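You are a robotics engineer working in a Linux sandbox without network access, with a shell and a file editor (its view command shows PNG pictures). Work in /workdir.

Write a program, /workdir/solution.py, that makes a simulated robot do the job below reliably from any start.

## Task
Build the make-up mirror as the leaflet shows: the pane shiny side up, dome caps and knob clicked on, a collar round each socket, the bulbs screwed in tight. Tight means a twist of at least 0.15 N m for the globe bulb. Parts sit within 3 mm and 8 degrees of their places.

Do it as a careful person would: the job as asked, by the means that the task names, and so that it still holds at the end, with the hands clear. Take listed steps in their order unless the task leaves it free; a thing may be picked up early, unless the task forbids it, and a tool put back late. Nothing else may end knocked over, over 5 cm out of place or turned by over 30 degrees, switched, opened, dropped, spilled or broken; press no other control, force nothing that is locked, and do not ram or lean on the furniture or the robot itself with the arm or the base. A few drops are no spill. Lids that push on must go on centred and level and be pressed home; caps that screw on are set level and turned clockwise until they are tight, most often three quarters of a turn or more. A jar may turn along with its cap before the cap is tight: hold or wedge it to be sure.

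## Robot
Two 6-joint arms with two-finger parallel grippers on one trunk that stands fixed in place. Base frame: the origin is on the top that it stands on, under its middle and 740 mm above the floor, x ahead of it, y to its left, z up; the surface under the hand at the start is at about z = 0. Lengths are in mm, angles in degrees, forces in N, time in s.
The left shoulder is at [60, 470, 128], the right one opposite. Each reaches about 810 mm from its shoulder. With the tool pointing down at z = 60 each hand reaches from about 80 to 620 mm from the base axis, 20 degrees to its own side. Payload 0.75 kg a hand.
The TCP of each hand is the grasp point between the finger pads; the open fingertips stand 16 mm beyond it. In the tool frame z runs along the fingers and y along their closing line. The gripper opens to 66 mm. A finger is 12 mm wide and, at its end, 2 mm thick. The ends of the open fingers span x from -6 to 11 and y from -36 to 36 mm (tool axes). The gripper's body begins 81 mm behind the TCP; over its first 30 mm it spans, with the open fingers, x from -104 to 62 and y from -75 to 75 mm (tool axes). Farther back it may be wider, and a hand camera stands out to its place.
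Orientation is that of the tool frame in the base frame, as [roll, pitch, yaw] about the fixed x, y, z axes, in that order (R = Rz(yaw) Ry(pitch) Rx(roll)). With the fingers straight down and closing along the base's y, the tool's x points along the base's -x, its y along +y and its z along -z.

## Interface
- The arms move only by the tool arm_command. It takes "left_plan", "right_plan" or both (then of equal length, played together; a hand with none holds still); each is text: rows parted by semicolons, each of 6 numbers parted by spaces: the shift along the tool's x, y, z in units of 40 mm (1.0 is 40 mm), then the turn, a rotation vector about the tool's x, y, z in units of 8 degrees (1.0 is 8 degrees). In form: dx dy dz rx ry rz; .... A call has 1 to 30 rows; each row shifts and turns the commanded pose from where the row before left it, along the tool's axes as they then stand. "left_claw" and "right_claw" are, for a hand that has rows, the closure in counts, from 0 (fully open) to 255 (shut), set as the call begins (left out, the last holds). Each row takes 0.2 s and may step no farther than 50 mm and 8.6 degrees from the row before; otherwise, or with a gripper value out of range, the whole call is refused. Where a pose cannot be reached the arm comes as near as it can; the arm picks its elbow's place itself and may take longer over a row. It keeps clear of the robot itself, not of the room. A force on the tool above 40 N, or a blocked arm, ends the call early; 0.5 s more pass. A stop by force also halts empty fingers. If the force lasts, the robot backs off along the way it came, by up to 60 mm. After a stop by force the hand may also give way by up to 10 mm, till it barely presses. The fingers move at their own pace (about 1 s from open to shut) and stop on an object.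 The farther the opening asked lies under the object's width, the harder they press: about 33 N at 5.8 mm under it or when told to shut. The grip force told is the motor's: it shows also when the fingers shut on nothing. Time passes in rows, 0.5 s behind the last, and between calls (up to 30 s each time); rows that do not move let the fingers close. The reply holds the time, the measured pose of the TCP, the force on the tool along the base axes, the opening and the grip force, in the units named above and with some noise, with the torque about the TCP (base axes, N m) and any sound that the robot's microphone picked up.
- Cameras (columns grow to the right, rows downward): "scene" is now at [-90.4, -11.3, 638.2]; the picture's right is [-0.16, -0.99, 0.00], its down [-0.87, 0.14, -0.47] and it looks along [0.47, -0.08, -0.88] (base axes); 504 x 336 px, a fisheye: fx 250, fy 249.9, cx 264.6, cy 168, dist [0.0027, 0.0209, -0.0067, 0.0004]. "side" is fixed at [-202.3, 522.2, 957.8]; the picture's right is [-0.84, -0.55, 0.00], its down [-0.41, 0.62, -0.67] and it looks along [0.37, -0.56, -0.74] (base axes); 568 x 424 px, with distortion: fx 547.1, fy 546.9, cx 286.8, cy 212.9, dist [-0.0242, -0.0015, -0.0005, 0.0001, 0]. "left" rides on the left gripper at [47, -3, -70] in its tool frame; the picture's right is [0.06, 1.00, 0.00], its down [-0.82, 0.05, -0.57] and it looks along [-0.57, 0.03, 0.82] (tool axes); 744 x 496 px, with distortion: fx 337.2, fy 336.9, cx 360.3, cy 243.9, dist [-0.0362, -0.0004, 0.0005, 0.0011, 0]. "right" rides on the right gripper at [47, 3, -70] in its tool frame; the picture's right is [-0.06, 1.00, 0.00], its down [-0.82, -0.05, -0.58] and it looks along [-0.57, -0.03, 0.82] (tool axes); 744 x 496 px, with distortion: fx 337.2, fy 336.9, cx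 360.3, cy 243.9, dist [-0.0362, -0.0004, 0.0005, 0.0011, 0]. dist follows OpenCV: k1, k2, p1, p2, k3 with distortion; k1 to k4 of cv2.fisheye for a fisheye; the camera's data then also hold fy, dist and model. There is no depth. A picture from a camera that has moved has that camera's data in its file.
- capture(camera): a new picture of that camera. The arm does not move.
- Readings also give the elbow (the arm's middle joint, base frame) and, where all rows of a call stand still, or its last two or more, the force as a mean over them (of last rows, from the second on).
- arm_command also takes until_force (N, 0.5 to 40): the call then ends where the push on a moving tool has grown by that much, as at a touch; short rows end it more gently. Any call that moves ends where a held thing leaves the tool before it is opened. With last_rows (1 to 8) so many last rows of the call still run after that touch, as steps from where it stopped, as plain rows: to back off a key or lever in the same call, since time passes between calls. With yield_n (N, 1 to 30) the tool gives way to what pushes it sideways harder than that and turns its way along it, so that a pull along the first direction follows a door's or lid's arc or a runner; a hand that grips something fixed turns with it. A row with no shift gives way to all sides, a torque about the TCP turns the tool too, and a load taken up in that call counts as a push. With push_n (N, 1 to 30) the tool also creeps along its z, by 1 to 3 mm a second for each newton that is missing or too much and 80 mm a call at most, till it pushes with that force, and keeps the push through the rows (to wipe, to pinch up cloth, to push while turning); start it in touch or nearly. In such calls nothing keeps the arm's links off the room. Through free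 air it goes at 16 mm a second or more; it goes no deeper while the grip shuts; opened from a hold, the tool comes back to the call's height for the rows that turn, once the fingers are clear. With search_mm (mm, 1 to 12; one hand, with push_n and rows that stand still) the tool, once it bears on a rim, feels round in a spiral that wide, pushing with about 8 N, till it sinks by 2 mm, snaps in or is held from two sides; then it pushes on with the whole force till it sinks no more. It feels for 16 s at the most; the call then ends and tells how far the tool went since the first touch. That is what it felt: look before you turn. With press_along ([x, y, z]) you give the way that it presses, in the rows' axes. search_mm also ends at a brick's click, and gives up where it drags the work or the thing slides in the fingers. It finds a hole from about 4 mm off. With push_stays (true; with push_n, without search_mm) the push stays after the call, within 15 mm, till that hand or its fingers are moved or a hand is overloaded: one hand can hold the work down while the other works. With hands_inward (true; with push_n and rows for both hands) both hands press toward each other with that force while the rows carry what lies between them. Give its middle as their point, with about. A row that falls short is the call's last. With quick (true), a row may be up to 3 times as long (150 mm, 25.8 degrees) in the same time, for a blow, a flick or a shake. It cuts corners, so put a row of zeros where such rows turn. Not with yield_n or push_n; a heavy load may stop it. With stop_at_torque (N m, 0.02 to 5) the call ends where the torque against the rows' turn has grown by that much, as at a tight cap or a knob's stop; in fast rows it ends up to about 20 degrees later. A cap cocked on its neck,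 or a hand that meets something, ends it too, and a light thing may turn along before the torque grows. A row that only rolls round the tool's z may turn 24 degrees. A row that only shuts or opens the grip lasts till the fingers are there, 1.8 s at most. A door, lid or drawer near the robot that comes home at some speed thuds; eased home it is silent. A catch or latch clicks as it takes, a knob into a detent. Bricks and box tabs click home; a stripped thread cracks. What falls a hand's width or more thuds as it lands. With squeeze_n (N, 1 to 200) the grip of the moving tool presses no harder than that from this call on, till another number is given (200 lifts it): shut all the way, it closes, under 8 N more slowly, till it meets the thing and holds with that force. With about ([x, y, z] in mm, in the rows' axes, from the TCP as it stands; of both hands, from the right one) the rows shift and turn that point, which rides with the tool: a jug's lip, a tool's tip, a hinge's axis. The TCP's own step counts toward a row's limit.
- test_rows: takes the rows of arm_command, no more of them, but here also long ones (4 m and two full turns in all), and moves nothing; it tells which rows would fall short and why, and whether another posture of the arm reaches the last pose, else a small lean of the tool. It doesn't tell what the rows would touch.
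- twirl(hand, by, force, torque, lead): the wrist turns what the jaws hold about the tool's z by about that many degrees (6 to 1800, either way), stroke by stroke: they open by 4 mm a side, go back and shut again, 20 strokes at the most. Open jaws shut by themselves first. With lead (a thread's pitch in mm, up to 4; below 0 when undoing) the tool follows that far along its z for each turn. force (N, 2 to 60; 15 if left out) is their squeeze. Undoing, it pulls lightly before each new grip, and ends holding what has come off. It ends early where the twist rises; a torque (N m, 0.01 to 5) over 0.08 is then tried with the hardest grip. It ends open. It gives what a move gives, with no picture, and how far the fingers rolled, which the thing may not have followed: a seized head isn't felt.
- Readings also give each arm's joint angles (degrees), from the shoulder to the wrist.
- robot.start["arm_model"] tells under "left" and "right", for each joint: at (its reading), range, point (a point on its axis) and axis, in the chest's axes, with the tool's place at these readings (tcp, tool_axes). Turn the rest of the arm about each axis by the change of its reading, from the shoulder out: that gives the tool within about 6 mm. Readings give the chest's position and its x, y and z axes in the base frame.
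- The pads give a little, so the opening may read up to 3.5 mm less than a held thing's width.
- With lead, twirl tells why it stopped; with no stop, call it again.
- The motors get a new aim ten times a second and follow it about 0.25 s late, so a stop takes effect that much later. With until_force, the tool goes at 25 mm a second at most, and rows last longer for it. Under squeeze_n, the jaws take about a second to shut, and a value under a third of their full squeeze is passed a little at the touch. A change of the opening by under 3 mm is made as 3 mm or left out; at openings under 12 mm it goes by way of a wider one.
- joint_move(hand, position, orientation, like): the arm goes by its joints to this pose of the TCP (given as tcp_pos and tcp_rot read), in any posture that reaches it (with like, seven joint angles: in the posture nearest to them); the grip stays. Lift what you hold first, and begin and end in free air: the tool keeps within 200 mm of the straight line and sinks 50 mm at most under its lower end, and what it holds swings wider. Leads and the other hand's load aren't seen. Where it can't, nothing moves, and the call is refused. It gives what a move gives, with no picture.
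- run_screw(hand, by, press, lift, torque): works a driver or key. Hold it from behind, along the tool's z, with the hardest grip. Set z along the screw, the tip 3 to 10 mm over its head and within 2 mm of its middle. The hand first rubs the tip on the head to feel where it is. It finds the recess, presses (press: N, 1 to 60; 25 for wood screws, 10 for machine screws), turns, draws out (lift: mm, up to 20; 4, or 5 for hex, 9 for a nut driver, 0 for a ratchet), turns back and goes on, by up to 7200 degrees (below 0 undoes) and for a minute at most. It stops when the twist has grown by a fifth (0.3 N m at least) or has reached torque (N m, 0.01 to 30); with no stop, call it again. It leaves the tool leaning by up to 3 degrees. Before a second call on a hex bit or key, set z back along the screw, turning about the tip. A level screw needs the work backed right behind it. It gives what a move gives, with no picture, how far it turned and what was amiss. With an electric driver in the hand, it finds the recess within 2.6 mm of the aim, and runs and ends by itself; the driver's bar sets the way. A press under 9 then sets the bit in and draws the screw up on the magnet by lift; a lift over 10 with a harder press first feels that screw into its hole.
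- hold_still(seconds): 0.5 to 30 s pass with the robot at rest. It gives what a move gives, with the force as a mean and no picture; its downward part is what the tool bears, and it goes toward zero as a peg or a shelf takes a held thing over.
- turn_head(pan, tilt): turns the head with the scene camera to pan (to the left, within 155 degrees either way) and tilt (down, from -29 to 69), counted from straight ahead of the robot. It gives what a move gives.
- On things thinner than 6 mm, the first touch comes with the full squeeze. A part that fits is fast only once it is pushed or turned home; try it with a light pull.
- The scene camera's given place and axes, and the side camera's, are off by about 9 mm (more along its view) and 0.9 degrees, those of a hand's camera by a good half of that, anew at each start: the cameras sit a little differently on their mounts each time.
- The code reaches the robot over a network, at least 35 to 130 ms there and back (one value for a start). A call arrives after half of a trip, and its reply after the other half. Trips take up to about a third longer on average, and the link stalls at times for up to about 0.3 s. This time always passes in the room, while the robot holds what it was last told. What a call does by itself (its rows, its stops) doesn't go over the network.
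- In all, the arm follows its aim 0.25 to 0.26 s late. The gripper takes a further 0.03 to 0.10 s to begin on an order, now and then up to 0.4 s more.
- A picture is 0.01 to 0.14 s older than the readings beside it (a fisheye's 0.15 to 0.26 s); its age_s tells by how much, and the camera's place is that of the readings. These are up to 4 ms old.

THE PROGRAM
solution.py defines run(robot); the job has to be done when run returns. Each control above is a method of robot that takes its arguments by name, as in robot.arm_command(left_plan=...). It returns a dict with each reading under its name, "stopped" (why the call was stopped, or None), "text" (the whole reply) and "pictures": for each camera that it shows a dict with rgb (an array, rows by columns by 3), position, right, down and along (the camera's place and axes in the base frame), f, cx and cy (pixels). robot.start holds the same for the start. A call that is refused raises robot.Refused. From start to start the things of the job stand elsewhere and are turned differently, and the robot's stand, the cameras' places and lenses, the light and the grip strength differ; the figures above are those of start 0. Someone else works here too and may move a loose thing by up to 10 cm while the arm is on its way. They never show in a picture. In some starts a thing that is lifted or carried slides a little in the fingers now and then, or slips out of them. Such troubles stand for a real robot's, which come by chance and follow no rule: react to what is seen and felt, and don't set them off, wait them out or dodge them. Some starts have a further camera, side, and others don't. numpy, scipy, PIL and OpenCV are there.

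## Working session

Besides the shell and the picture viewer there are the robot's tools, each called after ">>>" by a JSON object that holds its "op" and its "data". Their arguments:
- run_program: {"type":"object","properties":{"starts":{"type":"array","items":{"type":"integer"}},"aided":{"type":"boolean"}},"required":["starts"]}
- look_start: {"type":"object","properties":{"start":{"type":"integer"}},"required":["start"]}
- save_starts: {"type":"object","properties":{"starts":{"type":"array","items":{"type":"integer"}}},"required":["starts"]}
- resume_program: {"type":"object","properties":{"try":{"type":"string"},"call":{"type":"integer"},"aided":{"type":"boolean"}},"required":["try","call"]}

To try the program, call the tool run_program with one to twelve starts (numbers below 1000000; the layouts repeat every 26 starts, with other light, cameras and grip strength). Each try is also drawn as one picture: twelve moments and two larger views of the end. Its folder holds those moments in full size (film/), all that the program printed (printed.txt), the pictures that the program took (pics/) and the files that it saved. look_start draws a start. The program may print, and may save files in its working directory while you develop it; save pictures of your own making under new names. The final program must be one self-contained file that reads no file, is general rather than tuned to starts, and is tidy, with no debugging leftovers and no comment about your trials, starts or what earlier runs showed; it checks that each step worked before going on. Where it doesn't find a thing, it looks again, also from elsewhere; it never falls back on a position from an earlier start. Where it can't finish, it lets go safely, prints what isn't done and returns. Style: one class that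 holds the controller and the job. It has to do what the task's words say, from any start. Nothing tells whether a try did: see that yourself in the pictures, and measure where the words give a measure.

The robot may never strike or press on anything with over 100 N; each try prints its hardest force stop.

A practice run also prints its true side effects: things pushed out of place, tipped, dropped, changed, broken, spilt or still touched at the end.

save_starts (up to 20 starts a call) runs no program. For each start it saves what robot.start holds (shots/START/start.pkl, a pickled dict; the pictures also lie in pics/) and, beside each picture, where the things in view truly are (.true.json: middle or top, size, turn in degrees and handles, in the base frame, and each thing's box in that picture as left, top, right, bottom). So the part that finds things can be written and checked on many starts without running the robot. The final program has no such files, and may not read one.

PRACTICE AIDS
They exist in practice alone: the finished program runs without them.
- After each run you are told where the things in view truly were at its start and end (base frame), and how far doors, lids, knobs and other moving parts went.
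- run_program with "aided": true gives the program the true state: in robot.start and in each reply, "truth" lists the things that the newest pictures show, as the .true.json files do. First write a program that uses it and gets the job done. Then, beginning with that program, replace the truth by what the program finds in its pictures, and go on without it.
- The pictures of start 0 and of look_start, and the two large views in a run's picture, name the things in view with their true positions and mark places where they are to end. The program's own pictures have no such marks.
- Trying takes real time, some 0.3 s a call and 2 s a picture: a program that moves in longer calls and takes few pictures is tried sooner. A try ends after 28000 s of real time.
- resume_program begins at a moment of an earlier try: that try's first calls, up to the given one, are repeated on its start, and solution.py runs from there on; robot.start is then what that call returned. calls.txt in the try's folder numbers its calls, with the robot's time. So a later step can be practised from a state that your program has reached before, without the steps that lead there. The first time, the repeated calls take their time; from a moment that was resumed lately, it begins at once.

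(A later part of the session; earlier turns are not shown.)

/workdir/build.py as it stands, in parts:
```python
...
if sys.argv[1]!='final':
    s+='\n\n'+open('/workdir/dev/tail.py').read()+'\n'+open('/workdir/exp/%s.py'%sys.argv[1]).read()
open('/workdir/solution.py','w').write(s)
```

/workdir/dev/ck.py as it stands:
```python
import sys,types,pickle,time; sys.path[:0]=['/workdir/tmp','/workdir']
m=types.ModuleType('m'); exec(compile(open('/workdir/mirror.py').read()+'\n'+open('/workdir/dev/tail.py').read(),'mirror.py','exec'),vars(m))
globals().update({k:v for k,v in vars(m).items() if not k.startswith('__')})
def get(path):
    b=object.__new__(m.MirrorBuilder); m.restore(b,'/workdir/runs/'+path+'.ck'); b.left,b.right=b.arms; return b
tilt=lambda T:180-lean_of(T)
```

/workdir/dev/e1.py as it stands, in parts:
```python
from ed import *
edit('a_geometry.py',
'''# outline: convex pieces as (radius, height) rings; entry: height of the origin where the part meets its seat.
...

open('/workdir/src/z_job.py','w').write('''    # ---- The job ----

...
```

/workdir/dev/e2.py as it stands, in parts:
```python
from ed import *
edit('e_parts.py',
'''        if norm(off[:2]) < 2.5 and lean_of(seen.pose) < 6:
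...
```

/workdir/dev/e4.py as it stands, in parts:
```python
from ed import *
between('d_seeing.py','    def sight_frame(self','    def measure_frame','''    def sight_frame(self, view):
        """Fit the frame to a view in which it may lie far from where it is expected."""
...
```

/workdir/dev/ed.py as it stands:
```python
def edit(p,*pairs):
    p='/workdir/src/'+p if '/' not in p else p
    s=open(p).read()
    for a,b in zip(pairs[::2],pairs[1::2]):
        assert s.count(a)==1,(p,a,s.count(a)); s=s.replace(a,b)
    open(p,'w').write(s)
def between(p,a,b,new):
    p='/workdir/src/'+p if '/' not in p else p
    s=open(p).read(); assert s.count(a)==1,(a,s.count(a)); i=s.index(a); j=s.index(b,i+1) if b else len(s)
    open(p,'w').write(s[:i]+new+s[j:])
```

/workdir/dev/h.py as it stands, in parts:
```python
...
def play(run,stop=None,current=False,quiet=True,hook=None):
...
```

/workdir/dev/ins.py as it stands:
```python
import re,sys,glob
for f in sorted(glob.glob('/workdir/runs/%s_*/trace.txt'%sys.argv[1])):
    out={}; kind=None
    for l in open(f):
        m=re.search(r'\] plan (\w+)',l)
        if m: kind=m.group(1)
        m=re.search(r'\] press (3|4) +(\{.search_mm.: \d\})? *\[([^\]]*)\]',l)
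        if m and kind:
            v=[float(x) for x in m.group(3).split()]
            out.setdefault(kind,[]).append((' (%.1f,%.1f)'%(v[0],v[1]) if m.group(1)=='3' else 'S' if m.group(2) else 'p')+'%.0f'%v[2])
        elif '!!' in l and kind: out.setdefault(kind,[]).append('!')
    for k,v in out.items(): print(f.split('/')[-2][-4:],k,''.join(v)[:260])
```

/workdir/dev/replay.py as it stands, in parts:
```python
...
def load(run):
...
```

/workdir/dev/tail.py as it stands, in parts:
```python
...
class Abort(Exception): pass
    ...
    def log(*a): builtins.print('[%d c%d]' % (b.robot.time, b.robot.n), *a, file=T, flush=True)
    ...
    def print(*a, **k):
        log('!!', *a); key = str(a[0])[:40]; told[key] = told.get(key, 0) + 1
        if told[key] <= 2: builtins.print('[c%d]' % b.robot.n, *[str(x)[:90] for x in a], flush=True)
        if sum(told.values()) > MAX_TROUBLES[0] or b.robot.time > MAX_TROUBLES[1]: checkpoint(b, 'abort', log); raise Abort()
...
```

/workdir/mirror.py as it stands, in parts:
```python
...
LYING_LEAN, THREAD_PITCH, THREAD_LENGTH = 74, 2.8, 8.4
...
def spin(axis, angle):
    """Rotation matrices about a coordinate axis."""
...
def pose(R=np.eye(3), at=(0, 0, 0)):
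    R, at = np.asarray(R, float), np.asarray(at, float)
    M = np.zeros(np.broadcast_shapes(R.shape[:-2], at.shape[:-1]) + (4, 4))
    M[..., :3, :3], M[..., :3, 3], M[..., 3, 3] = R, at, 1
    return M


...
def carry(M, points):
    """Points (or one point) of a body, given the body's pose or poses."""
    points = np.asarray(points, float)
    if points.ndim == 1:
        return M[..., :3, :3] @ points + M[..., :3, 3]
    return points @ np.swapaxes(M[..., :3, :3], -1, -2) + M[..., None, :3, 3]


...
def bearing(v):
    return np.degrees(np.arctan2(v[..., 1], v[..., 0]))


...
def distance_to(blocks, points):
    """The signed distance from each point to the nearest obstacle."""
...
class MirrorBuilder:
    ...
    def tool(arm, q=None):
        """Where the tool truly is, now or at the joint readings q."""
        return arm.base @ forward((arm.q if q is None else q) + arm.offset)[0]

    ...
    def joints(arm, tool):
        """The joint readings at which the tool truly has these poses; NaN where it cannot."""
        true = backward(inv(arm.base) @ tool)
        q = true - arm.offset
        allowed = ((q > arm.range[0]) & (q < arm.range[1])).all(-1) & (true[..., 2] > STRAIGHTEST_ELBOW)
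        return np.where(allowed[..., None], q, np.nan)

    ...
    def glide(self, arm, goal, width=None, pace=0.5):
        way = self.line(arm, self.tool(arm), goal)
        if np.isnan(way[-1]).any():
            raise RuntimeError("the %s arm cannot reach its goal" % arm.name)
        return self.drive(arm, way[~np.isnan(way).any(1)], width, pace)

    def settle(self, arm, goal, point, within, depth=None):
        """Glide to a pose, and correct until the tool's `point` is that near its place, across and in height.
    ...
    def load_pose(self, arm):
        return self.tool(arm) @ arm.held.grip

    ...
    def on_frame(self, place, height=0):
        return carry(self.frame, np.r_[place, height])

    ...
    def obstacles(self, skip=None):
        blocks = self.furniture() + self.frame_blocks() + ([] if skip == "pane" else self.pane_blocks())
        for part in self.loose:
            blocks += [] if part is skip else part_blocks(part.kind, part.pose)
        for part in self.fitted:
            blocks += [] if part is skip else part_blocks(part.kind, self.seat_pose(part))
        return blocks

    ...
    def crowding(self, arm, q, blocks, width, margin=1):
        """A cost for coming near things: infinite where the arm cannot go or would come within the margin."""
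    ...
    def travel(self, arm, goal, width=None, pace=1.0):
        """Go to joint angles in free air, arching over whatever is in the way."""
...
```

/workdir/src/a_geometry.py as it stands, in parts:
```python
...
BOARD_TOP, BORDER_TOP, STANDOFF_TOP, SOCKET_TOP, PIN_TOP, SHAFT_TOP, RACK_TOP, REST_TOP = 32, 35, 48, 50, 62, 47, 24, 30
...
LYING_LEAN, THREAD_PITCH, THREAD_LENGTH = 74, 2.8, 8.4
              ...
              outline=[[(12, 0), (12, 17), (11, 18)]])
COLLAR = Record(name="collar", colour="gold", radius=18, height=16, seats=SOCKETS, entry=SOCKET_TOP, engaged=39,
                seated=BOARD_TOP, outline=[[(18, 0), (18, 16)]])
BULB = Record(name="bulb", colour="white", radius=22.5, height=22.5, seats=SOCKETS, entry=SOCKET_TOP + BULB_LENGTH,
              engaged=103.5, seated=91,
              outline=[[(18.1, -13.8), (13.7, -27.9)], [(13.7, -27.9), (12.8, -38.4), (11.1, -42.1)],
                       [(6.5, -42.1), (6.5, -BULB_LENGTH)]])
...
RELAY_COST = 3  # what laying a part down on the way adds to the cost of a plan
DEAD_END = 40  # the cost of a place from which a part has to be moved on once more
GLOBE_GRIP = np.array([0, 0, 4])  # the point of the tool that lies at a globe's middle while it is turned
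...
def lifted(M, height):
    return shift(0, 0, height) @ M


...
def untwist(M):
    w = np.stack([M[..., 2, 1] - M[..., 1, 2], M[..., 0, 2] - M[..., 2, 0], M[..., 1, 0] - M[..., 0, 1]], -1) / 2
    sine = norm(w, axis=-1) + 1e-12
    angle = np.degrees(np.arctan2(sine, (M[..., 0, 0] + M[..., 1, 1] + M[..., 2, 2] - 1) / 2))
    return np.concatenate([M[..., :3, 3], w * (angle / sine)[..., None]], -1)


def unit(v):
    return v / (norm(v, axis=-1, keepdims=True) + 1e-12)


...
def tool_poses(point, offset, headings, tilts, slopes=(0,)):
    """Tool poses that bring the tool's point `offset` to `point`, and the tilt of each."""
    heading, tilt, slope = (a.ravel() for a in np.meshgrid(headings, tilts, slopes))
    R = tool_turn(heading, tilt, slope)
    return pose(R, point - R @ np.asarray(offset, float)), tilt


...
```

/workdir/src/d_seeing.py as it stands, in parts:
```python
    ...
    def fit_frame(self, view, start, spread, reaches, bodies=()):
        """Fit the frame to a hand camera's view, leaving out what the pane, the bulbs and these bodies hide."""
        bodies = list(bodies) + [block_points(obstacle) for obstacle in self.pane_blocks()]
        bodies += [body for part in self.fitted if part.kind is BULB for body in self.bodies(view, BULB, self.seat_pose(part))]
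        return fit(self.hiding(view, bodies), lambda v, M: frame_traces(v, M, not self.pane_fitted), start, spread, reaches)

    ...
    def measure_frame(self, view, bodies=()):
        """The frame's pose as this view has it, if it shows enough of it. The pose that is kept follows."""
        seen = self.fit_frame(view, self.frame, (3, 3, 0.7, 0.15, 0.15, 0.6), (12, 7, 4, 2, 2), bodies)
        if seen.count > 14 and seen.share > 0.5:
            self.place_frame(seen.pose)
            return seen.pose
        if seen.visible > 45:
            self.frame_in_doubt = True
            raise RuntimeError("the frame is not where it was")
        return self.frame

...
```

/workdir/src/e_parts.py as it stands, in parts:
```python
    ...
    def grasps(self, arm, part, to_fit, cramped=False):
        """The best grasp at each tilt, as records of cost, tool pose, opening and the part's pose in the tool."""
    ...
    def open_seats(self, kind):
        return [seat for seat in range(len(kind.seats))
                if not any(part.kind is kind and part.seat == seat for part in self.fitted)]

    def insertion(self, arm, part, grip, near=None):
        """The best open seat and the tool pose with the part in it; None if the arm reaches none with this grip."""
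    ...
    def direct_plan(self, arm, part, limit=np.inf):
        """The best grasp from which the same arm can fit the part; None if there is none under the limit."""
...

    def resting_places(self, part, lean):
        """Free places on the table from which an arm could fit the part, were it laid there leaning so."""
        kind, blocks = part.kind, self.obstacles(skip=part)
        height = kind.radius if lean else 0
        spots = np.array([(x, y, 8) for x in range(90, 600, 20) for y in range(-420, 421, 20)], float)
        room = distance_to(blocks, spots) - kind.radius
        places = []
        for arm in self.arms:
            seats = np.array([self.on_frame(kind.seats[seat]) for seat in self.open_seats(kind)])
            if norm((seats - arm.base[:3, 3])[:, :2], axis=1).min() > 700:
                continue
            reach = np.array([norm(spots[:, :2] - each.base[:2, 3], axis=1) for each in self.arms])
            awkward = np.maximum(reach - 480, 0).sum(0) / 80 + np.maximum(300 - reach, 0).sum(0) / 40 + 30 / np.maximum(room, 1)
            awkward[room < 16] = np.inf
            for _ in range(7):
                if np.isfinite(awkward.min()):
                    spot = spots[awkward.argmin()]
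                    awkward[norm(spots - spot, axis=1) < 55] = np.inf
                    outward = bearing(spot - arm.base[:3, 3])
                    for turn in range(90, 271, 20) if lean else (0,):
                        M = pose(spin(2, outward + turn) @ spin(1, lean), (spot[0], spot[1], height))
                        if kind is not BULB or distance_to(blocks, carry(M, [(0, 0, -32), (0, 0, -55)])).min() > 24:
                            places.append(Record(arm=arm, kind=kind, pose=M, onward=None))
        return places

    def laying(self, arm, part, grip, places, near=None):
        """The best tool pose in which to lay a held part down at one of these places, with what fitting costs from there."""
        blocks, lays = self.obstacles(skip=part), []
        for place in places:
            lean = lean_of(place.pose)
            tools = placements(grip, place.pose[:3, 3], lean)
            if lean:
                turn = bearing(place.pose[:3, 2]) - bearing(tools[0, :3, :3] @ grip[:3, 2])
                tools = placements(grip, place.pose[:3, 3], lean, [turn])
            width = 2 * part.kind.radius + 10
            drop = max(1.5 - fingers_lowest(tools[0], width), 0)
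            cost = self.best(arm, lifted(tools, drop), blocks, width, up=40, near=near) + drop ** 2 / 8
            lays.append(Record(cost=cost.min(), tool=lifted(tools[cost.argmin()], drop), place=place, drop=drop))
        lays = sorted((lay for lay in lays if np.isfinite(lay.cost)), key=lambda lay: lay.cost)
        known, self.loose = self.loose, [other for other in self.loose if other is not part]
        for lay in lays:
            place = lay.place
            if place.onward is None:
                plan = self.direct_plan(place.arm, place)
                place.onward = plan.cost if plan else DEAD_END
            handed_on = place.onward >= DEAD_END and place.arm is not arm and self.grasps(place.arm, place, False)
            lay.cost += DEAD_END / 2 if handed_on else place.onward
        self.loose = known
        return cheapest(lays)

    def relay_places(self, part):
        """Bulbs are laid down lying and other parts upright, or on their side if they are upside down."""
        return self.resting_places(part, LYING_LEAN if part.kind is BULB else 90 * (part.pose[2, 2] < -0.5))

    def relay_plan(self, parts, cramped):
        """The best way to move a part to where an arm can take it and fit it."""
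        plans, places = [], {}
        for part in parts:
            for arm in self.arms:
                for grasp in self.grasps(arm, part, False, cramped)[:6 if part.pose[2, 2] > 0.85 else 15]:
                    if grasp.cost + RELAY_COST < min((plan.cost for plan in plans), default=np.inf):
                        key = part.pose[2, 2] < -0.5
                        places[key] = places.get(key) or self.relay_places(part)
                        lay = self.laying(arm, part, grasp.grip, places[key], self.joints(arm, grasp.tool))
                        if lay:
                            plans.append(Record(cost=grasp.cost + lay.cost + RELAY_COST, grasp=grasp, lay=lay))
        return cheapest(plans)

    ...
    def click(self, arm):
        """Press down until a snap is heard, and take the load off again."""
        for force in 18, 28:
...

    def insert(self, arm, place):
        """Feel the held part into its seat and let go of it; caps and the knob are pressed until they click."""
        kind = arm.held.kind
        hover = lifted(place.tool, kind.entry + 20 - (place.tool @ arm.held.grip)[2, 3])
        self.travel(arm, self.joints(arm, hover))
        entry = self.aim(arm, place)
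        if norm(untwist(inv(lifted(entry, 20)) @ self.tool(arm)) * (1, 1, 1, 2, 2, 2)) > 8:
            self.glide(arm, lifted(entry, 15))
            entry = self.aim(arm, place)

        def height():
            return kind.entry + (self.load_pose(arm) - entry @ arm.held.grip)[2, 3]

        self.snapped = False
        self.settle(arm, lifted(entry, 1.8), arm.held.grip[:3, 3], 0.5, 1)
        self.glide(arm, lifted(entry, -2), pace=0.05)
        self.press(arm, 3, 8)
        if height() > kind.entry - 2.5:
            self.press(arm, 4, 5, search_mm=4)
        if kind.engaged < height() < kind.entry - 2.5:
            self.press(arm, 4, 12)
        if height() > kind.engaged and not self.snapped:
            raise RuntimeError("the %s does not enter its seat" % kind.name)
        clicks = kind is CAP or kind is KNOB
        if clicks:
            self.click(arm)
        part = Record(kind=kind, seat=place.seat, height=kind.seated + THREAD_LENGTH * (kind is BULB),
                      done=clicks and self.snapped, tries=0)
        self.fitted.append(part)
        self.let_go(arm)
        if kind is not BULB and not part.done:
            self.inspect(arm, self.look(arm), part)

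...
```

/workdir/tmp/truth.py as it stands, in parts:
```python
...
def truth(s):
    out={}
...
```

```bash
cd /workdir/dev; cat > /tmp/e.py <<'E'
import sys; sys.path.insert(0,'/workdir/dev')
from ed import *
between('e_parts.py','''            place = lay.place
''','        self.loose = known','''            if lay.place.onward is None:
                lay.place.onward = self.onward_cost(lay.place)
            lay.cost += lay.place.onward
''')
edit('e_parts.py','''    def laying(self,''','''    def onward_cost(self, place):
        """What it takes to fit a part from a resting place, at once or after laying it down once more."""
        plan = self.direct_plan(place.arm, place)
        if plan:
            return plan.cost
        return DEAD_END - 2 * min(len(self.grasps(place.arm, place, False)), 10)

    def laying(self,''',
'''            seats = np.array([self.on_frame(kind.seats[seat]) for seat in self.open_seats(kind)])
            if norm((seats - arm.base[:3, 3])[:, :2], axis=1).min() > 700:
                continue
''','''            grips = inv(tool_poses(np.zeros(3), (3.8, 0, 7 if kind is BULB else 18), [0], (32, 44, 56) if kind is BULB else (0, 20, 40))[0])
            if not any(self.insertion(arm, part, grip) for grip in grips):
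                continue
''')
edit('a_geometry.py','DEAD_END = 40  # the cost of a place from which a part has to be moved on once more','DEAD_END = 40  # the cost of a place from which no arm can take a part')
E
python /tmp/e.py; cd ..; python build.py full; cd dev; export OMP_NUM_THREADS=1 OPENBLAS_NUM_THREADS=1; (python p2.py 0 1 2 3 4 5 6 7 8 9 10 11 12 > /tmp/a.txt 2>&1 &  python p2.py 13 14 15 16 17 18 19 20 21 22 23 24 25 > /tmp/b.txt 2>&1; wait); cat /tmp/a.txt /tmp/b.txt | grep "(\|FAIL\|rror"
```

```text
1 n17  | l1 l1 l2 l4 | l2 | r2 r2 r3 l5 l8 l8 | r2 r3 r3 r> l5 r>30(622,-179) l> l9 r> l4 7s
3 n17  | l1 l2 l2 l4 | l1 | r1 r1 r2 l9 r> l6 r11 | r2 l5 r2 r5 r8 r>32(79,-315) l>28(90,160) l>28(90,160) l>28(90,160) l>28(90,160) l>28(90,160) l>28(90,160) l>28(90,160) l>28(90,160) l>28(90,160) l>28(90,160) 9s
13 n17  | l2 l2 l3 l5 | l10 | r2 r2 r3 l8 r> l5 r> l5 | r1 r3 r3 r6 r7 r>41(574,-228) l> l4 4s
16 n14  | l1 l3 l4 | l2 | r2 r3 r4 l5 r> l3 r> l4 | r3/5[150] r3 r4 r>24(324,-193) l9 4s
18 n14  | l1 l1 l2 l3 | l5 | r1 r1 r2 r5 r6 FAIL[(-26, -342)] seats[0] | r2 r3 r> r3 2s
```

```bash
cd /workdir/dev; cat > /tmp/e.py <<'E'
import sys; sys.path.insert(0,'/workdir/dev')
from ed import *
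between('e_parts.py','    def resting_places(','    def onward_cost(','''    def resting_places(self, arm, part):
        """Free places on the table where this arm may lay a part, for itself or for the other arm to fit it from there.

        Bulbs are laid down lying and other parts upright, or on their side if they are upside down.
        """
        kind, blocks, places = part.kind, self.obstacles(skip=part), []
        lean = LYING_LEAN if kind is BULB else 90 * (part.pose[2, 2] < -0.5)
        spots = np.array([(x, y, 8) for x in range(90, 600, 20) for y in range(-600, 601, 20)], float)
        room = distance_to(blocks, spots) - kind.radius
        usual = tool_poses(np.zeros(3), (3.8, 0, 7 if kind is BULB else 18), [0], (32, 44, 56) if kind is BULB else (0, 20, 40))[0]
        for taker in self.arms:
            reach = np.array([norm(spots[:, :2] - each.base[:2, 3], axis=1) for each in (arm, taker)])
            awkward = np.maximum(reach - 480, 0).sum(0) / 80 + np.maximum(300 - reach, 0).sum(0) / 40 + 30 / np.maximum(room, 1)
            awkward += norm(spots - self.frame[:3, 3], axis=1) / 1000
            awkward[room < 16] = np.inf
            for _ in range(7 if any(self.insertion(taker, part, inv(tool)) for tool in usual) else 0):
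                if np.isfinite(awkward.min()):
                    spot = spots[awkward.argmin()]
                    awkward[norm(spots - spot, axis=1) < 55] = np.inf
                    outward = bearing(spot - taker.base[:3, 3])
                    for turn in range(90, 271, 20) if lean else (0,):
                        M = pose(spin(2, outward + turn) @ spin(1, lean), (spot[0], spot[1], kind.radius if lean else 0))
                        if kind is not BULB or distance_to(blocks, carry(M, [(0, 0, -32), (0, 0, -55)])).min() > 24:
                            places.append(Record(arm=taker, kind=kind, pose=M, onward=None))
        return places

''')
between('e_parts.py','    def relay_places(','    def relay_plan(','')
edit('e_parts.py','''                        key = part.pose[2, 2] < -0.5
                        places[key] = places.get(key) or self.relay_places(part)
''','''                        key = arm.name, part.pose[2, 2] < -0.5
                        places[key] = places.get(key) or self.resting_places(arm, part)
''')
edit('z_job.py','self.relay_places(part)','self.resting_places(arm, part)')
E
python /tmp/e.py; cd ..; python build.py full; cd dev; export OMP_NUM_THREADS=1 OPENBLAS_NUM_THREADS=1; (python p2.py 0 1 2 3 4 5 6 7 8 9 10 11 12 > /tmp/a.txt 2>&1 &  python p2.py 13 14 15 16 17 18 19 20 21 22 23 24 25 > /tmp/b.txt 2>&1; wait); cat /tmp/a.txt /tmp/b.txt | grep "(\|FAIL\|rror"
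```

```text
1 n17  | l1 l1 l2 l4 | l2 | r2 r2 r3 l5 l8 l8 | r> r2 r3 r3 r6 r>30(622,-179) l> l3 r> l4 8s
3 n17  | l1 l2 l2 l4 | l1 | r1 r1 r2 l9 r> l6 r11 | r2 l5 r2 r5 r8 r>32(79,-315) l> l3 4s
13 n17  | l2 l2 l3 l5 | l10 | r2 r2 r3 l8 r> l5 r> l5 | r1 r3 r3 r6 r7 r>41(574,-228) l> l3 4s
16 n14  | l1 l3 l4 | l2 | r2 r3 r4 l5 r> l3 r> l4 | r3/5[150] r3 r4 r>24(324,-193) l9 5s
18 n14  | l1 l1 l2 l3 | l5 | r1 r1 r2 r5 r6 FAIL[(-26, -342)] seats[0] | r2 r3 r> r3 3s
```

```bash
cd /workdir/dev; python - <<'E'
import pickle,glob,re,collections,numpy as np
d=pickle.load(open('/workdir/shots/18/start.pkl','rb')); am=d['arm_model']['right']
print([(j['range']) for j in am['joints']] if 'joints' in am else am)
c=collections.Counter()
for f in glob.glob('/workdir/runs/*/keep.pkl'):
    for side,path,t in pickle.load(open(f,'rb')):
        c[re.sub(r'[-\d.]+','#',t)[:330]]+=1
for k,v in c.most_common(6): print(v,k)
E
python - <<'E'
import sys; sys.path.insert(0,'/workdir/tmp')
from truth import truth
for s in range(26):
    for t in truth(s):
        c=t['centre']
        if c[0]<70: print(s,t['name'][-6:],[round(x) for x in c[:2]],end='; ')
E
```

```text
{'at': [30.92, -5.69, 0.0, 85.52, 0.14, 100.84, 30.77], 'range': [[-175.0, 175.0], [-104.0, 70.0], [0.0, 0.0], [2.0, 178.0], [-175.0, 175.0], [-105.0, 126.0], [-175.0, 175.0]], 'point': [[60.0, -470.0, -48.0], [60.0, -470.0, 0.0], [60.0, -470.0, 0.0], [85.3, -454.8, 304.5], [254.2, -353.7, 339.8], [338.6, -303.1, 357.4], [337.5, -303.5, 252.7]], 'axis': [[0.0, 0.0, 1.0], [-0.5139, 0.8579, 0.0], [0.0, 0.0, 0.0], [-0.5139, 0.8579, 0.0], [0.8444, 0.5058, 0.1766], [-0.5142, 0.8576, 0.0024], [-0.0112, -0.0039, -0.9999]], 'slides': [False, False, False, False, False, False, False], 'tcp': [336.5, -303.9, 157.7], 'tool_axes': [[-0.9999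, -0.0022, 0.0104], [-0.0022, 1.0, -0.0039], [-0.0104, -0.0039, -0.9999]]}
269 every row is in reach
24 right hand would fall short: row #, #, #, #, #, #, #, #, #, #, #, #, #, #, #, #, #, #, #, #, #, #, # (row #: the arm would meet the robot's body; short by # mm and # degrees; no clear posture reaches the last pose from here)
24 left hand would fall short: row #, #, #, #, #, #, #, #, #, #, #, #, #, #, #, #, #, #, #, #, #, #, # (row #: the arm would meet the robot's body; short by # mm and # degrees; no clear posture reaches the last pose from here)
23 left hand would fall short: row #, #, #, #, #, #, #, #, #, #, #, #, #, #, #, #, #, #, #, #, #, # (row #: the arm would meet the robot's body; short by # mm and # degrees; no clear posture reaches the last pose from here)
19 right hand would fall short: row #, #, #, #, #, #, #, #, #, #, #, #, #, #, #, #, #, #, #, #, #, # (row #: the arm would meet the robot's body; short by # mm and # degrees; no clear posture reaches the last pose from here)
13 right hand would fall short: row #, #, #, #, #, #, #, #, #, #, #, #, #, #, #, #, #, #, #, #, #, # (row #: the arm would meet the robot's body; short by # mm and # degrees; no clear posture reaches the last pose from here; it does with the tool turned by [#, #, #] degrees about the base axes)
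0 collar [61, -234]; 0 me cap [69, 141]; 1 me cap [51, 203]; 3 collar [19, -219]; 3 me cap [59, 245]; 7 collar [26, -144]; 9 me cap [44, 122]; 13 r knob [22, 340]; 16 collar [56, -244]; 18 collar [-26, -342]; 18 e bulb [0, -132]; 19 collar [64, -333]; 23 collar [47, -180]; 25 me cap [35, 91]; 25 me cap [61, 201]; 25 e bulb [39, -217]; 
```

```bash
cd /workdir/dev; cat > s5.py <<'E'
from h import *
import sys
def hook(m,box):
    B=m.MirrorBuilder; S=m.Record(entry=None,log=[])
    aim,cmd,ins=B.aim,B.command,B.insert
    def aim2(s,arm,place):
        S.entry=aim(s,arm,place); S.log=[]; return S.entry
    def cmd2(s,arm,rows,*a,**k):
        r=cmd(s,arm,rows,*a,**k)
        if S.entry is not None and arm.held: S.log.append(('S' if 'search_mm' in k else 'P' if 'push_n' in k else '',(s.load_pose(arm)-S.entry@arm.held.grip)[:3,3]))
        return r
    def ins2(s,arm,place):
        kind=arm.held.kind; el=s.joints(arm,place.tool)[2]
        try: return ins(s,arm,place)
        finally:
            i=next((i for i,l in enumerate(S.log) if l[0]),0)
            if i and kind.name[0] in sys.argv[1]: print(kind.name[:4],'el%.0f'%el,i,' '.join('%s(%.1f,%.1f,%.1f)'%(l[0],*l[1]) for l in S.log[i-2:i+2] if l[1][2]<9),file=sys.__stdout__)
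            S.entry=None
    B.aim,B.command,B.insert=aim2,cmd2,ins2
for r in sys.argv[2:]: play(r,hook=hook)
E
export OMP_NUM_THREADS=1 OPENBLAS_NUM_THREADS=1; (python s5.py cd 018_start38 018_start40 > /tmp/a.txt 2>&1 & python s5.py cd 018_start41 > /tmp/b.txt 2>&1; wait); cat /tmp/a.txt /tmp/b.txt | sort -s -k1,1
```

```text
coll el65 8 (0.1,-0.3,0.9) (0.7,-0.5,-0.4) P(0.7,-0.4,-0.4) S(0.5,0.8,-18.1)
coll el62 10 (-0.5,0.8,2.0) (-0.5,1.1,-0.9) P(-0.4,1.1,-0.9) S(1.1,2.9,-1.5)
coll el60 10 (-0.5,0.8,2.0) (-0.5,1.1,-0.9) P(-0.4,1.1,-0.9) S(1.1,2.9,-1.5)
coll el60 8 (0.3,0.3,1.2) (-0.9,-0.4,-3.5) P(-0.2,-0.0,-18.4) (0.0,0.3,-18.0)
coll el58 7 (-0.3,0.1,0.9) (-0.5,-1.0,-0.8) P(0.2,-0.5,-5.8) P(0.6,-0.6,-18.8)
coll el87 2 (0.0,-0.2,1.3) (-0.4,0.1,-0.5) P(-0.4,0.1,-0.5) S(-1.1,1.2,-18.4)
coll el130 3 (0.2,-0.1,0.9) (-1.0,0.3,-0.9) P(0.2,-0.4,-6.7) P(0.1,-0.9,-18.8)
coll el119 5 (0.4,-0.2,2.2) (-0.4,1.1,-2.4) P(0.3,0.6,-9.6) P(-0.2,0.5,-18.4)
coll el59 4 (-0.1,0.4,1.2) (0.5,-0.0,-0.2) P(0.5,-0.0,-0.2) S(-0.8,-0.6,-8.4)
coll el57 7 (-0.4,-0.4,1.2) (1.0,0.7,-0.7) P(1.4,1.6,-1.1) S(-0.4,-0.2,-8.3)
coll el58 3 (-0.1,-0.0,1.3) (-0.5,0.4,-1.0) P(-0.1,1.0,-1.1) S(-2.0,1.3,-15.2)
coll el94 5 (-0.1,-0.3,2.5) (0.7,-0.1,-1.1) P(0.3,0.1,-13.7) (0.5,-0.5,-15.4)
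coll el53 10 (-0.5,0.2,1.2) (0.1,-0.5,-1.3) P(1.7,2.1,-9.2) P(2.2,3.0,-19.7)
coll el70 9 (0.4,0.4,0.3) (0.2,0.5,-1.9) P(-0.1,0.5,-9.5) P(0.0,0.5,-17.9)
coll el56 10 (0.4,-0.4,3.5) (0.8,0.5,0.2) P(0.8,1.6,-0.0) S(-0.2,-1.0,-17.4)
coll el47 7 (0.5,-0.2,2.0) (0.7,-0.2,0.1) P(1.9,1.8,-1.7) S(2.0,2.9,-19.3)
dome el88 7 (-0.6,0.2,3.0) (0.1,0.2,-0.6) P(-0.1,0.4,-0.9) S(-0.6,0.9,-8.1)
dome el116 3 (-0.1,-0.2,1.2) (0.5,0.1,-0.6) P(0.1,0.5,-1.1) S(-0.9,1.1,-8.9)
dome el89 7 (0.4,0.1,2.3) (0.2,0.1,-0.9) P(-0.5,0.3,-6.2) P(-0.5,0.5,-8.8)
dome el66 11 (0.6,-0.5,2.8) (0.1,0.4,-0.9) P(-0.3,0.8,-4.3) P(-0.4,1.1,-8.9)
dome el116 4 (-0.0,0.3,1.2) (-0.3,0.5,-1.5) P(-0.4,0.9,-4.3) P(-0.8,-0.1,-12.2)
dome el92 7 (0.4,-0.2,2.8) (-0.1,-0.9,-0.3) P(-0.2,-0.1,-0.8) S(-0.9,0.7,-9.0)
dome el93 6 (0.0,0.3,1.5) (-0.7,-0.5,-0.6) P(-0.9,0.3,-4.3) P(-0.6,-0.8,-12.0)
dome el91 5 (0.2,0.4,2.1) (1.6,1.3,0.9) P(2.6,0.3,-0.7) S(-0.6,-0.5,-9.0)
dome el76 6 (-0.2,-0.3,1.3) (0.3,-0.8,0.3) P(1.3,0.1,-6.8) P(1.5,0.3,-8.5)
dome el97 13 (-0.3,0.2,1.9) (-0.0,0.1,1.8) P(0.2,-0.0,1.8) S(2.3,1.1,-6.2)
dome el65 10 (-0.5,0.4,0.5) (-0.3,0.0,-1.2) P(0.2,-0.8,-8.1) P(-0.2,-0.5,-10.1)
dome el78 4 (-0.4,0.2,1.3) (0.8,0.4,-1.2) P(1.6,-1.4,-8.3) P(2.4,-4.0,-12.1)
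```

```bash
cd /workdir/dev; cat > /tmp/e.py <<'E'
import sys; sys.path.insert(0,'/workdir/dev')
from ed import *
edit('d_seeing.py','''        seen = self.fit_frame(view, self.frame, (3, 3, 0.7, 0.15, 0.15, 0.6), (12, 7, 4, 2, 2), bodies)
        if seen.count > 14 and seen.share > 0.5:
''','''        seen = self.fit_frame(view, self.frame, (1.5, 1.5, 0.6, 0.15, 0.15, 0.4), (12, 7, 4, 2, 2), bodies)
        if seen.count > 14 and seen.share > 0.5 and (seen.count > 120 or norm((seen.pose - self.frame)[:2, 3]) < 6):
''')
edit('a_geometry.py','entry=SOCKET_TOP, engaged=39,','entry=SOCKET_TOP, engaged=43.5,')
between('e_parts.py','    def insert(self','        self.snapped = False\n        self.settle(arm, lifted(entry, 1.8)','''    def hover(self, arm, tool):
        """Joint angles with the held part over its seat, drawn back so that it hides as little of the seat as may be."""
        kind, grip = arm.held.kind, arm.held.grip
        above = lifted(tool, kind.entry + 20 - (tool @ grip)[2, 3])
        back = -unit(above[:3, 0] * (1, 1, 0)) * kind.radius * (kind is not BULB)
        q = self.joints(arm, pose(at=np.outer((1, 0.5, 0), back)) @ above)
        return q[np.isfinite(self.crowding(arm, q, self.obstacles(), arm.width) * (1, 1, 1) if False else np.r_[self.crowding(arm, q[:2], self.obstacles(), arm.width), 0]).argmax()]

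    def insert(self, arm, place):
        """Feel the held part into its seat and let go of it; caps and the knob are pressed until they click."""
        kind = arm.held.kind
        bottom = kind.seated + THREAD_LENGTH * (kind is BULB)
        self.travel(arm, self.hover(arm, place.tool))
        entry = self.aim(arm, place)
        if norm(untwist(inv(entry) @ self.tool(arm))[3:]) > 4:
            self.glide(arm, self.tool(arm, self.hover(arm, entry)))
            entry = self.aim(arm, place)

        def height():
            return kind.entry + (self.load_pose(arm) - entry @ arm.held.grip)[2, 3]

        self.glide(arm, lifted(entry, 9))
''')
edit('e_parts.py','''        return q[np.isfinite(self.crowding(arm, q, self.obstacles(), arm.width) * (1, 1, 1) if False else np.r_[self.crowding(arm, q[:2], self.obstacles(), arm.width), 0]).argmax()]
''','''        free = np.isfinite(self.crowding(arm, q, self.obstacles(), arm.width))
        return q[free.argmax() if free.any() else -1]
''','''        if kind.engaged < height() < kind.entry - 2.5:''','''        if bottom + 3 < height() < kind.entry - 2.5:''',
'''        part = Record(kind=kind, seat=place.seat, height=kind.seated + THREAD_LENGTH * (kind is BULB),
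                      done=clicks and self.snapped, tries=0)
''','''        part = Record(kind=kind, seat=place.seat, height=bottom, done=clicks and self.snapped, tries=0)
''','''            self.glide(arm, self.tool(arm, self.hover(arm, entry)))''','''            self.travel(arm, self.hover(arm, entry))''')
E
python /tmp/e.py; cd ..; python build.py full
```

```text
(no output)
```

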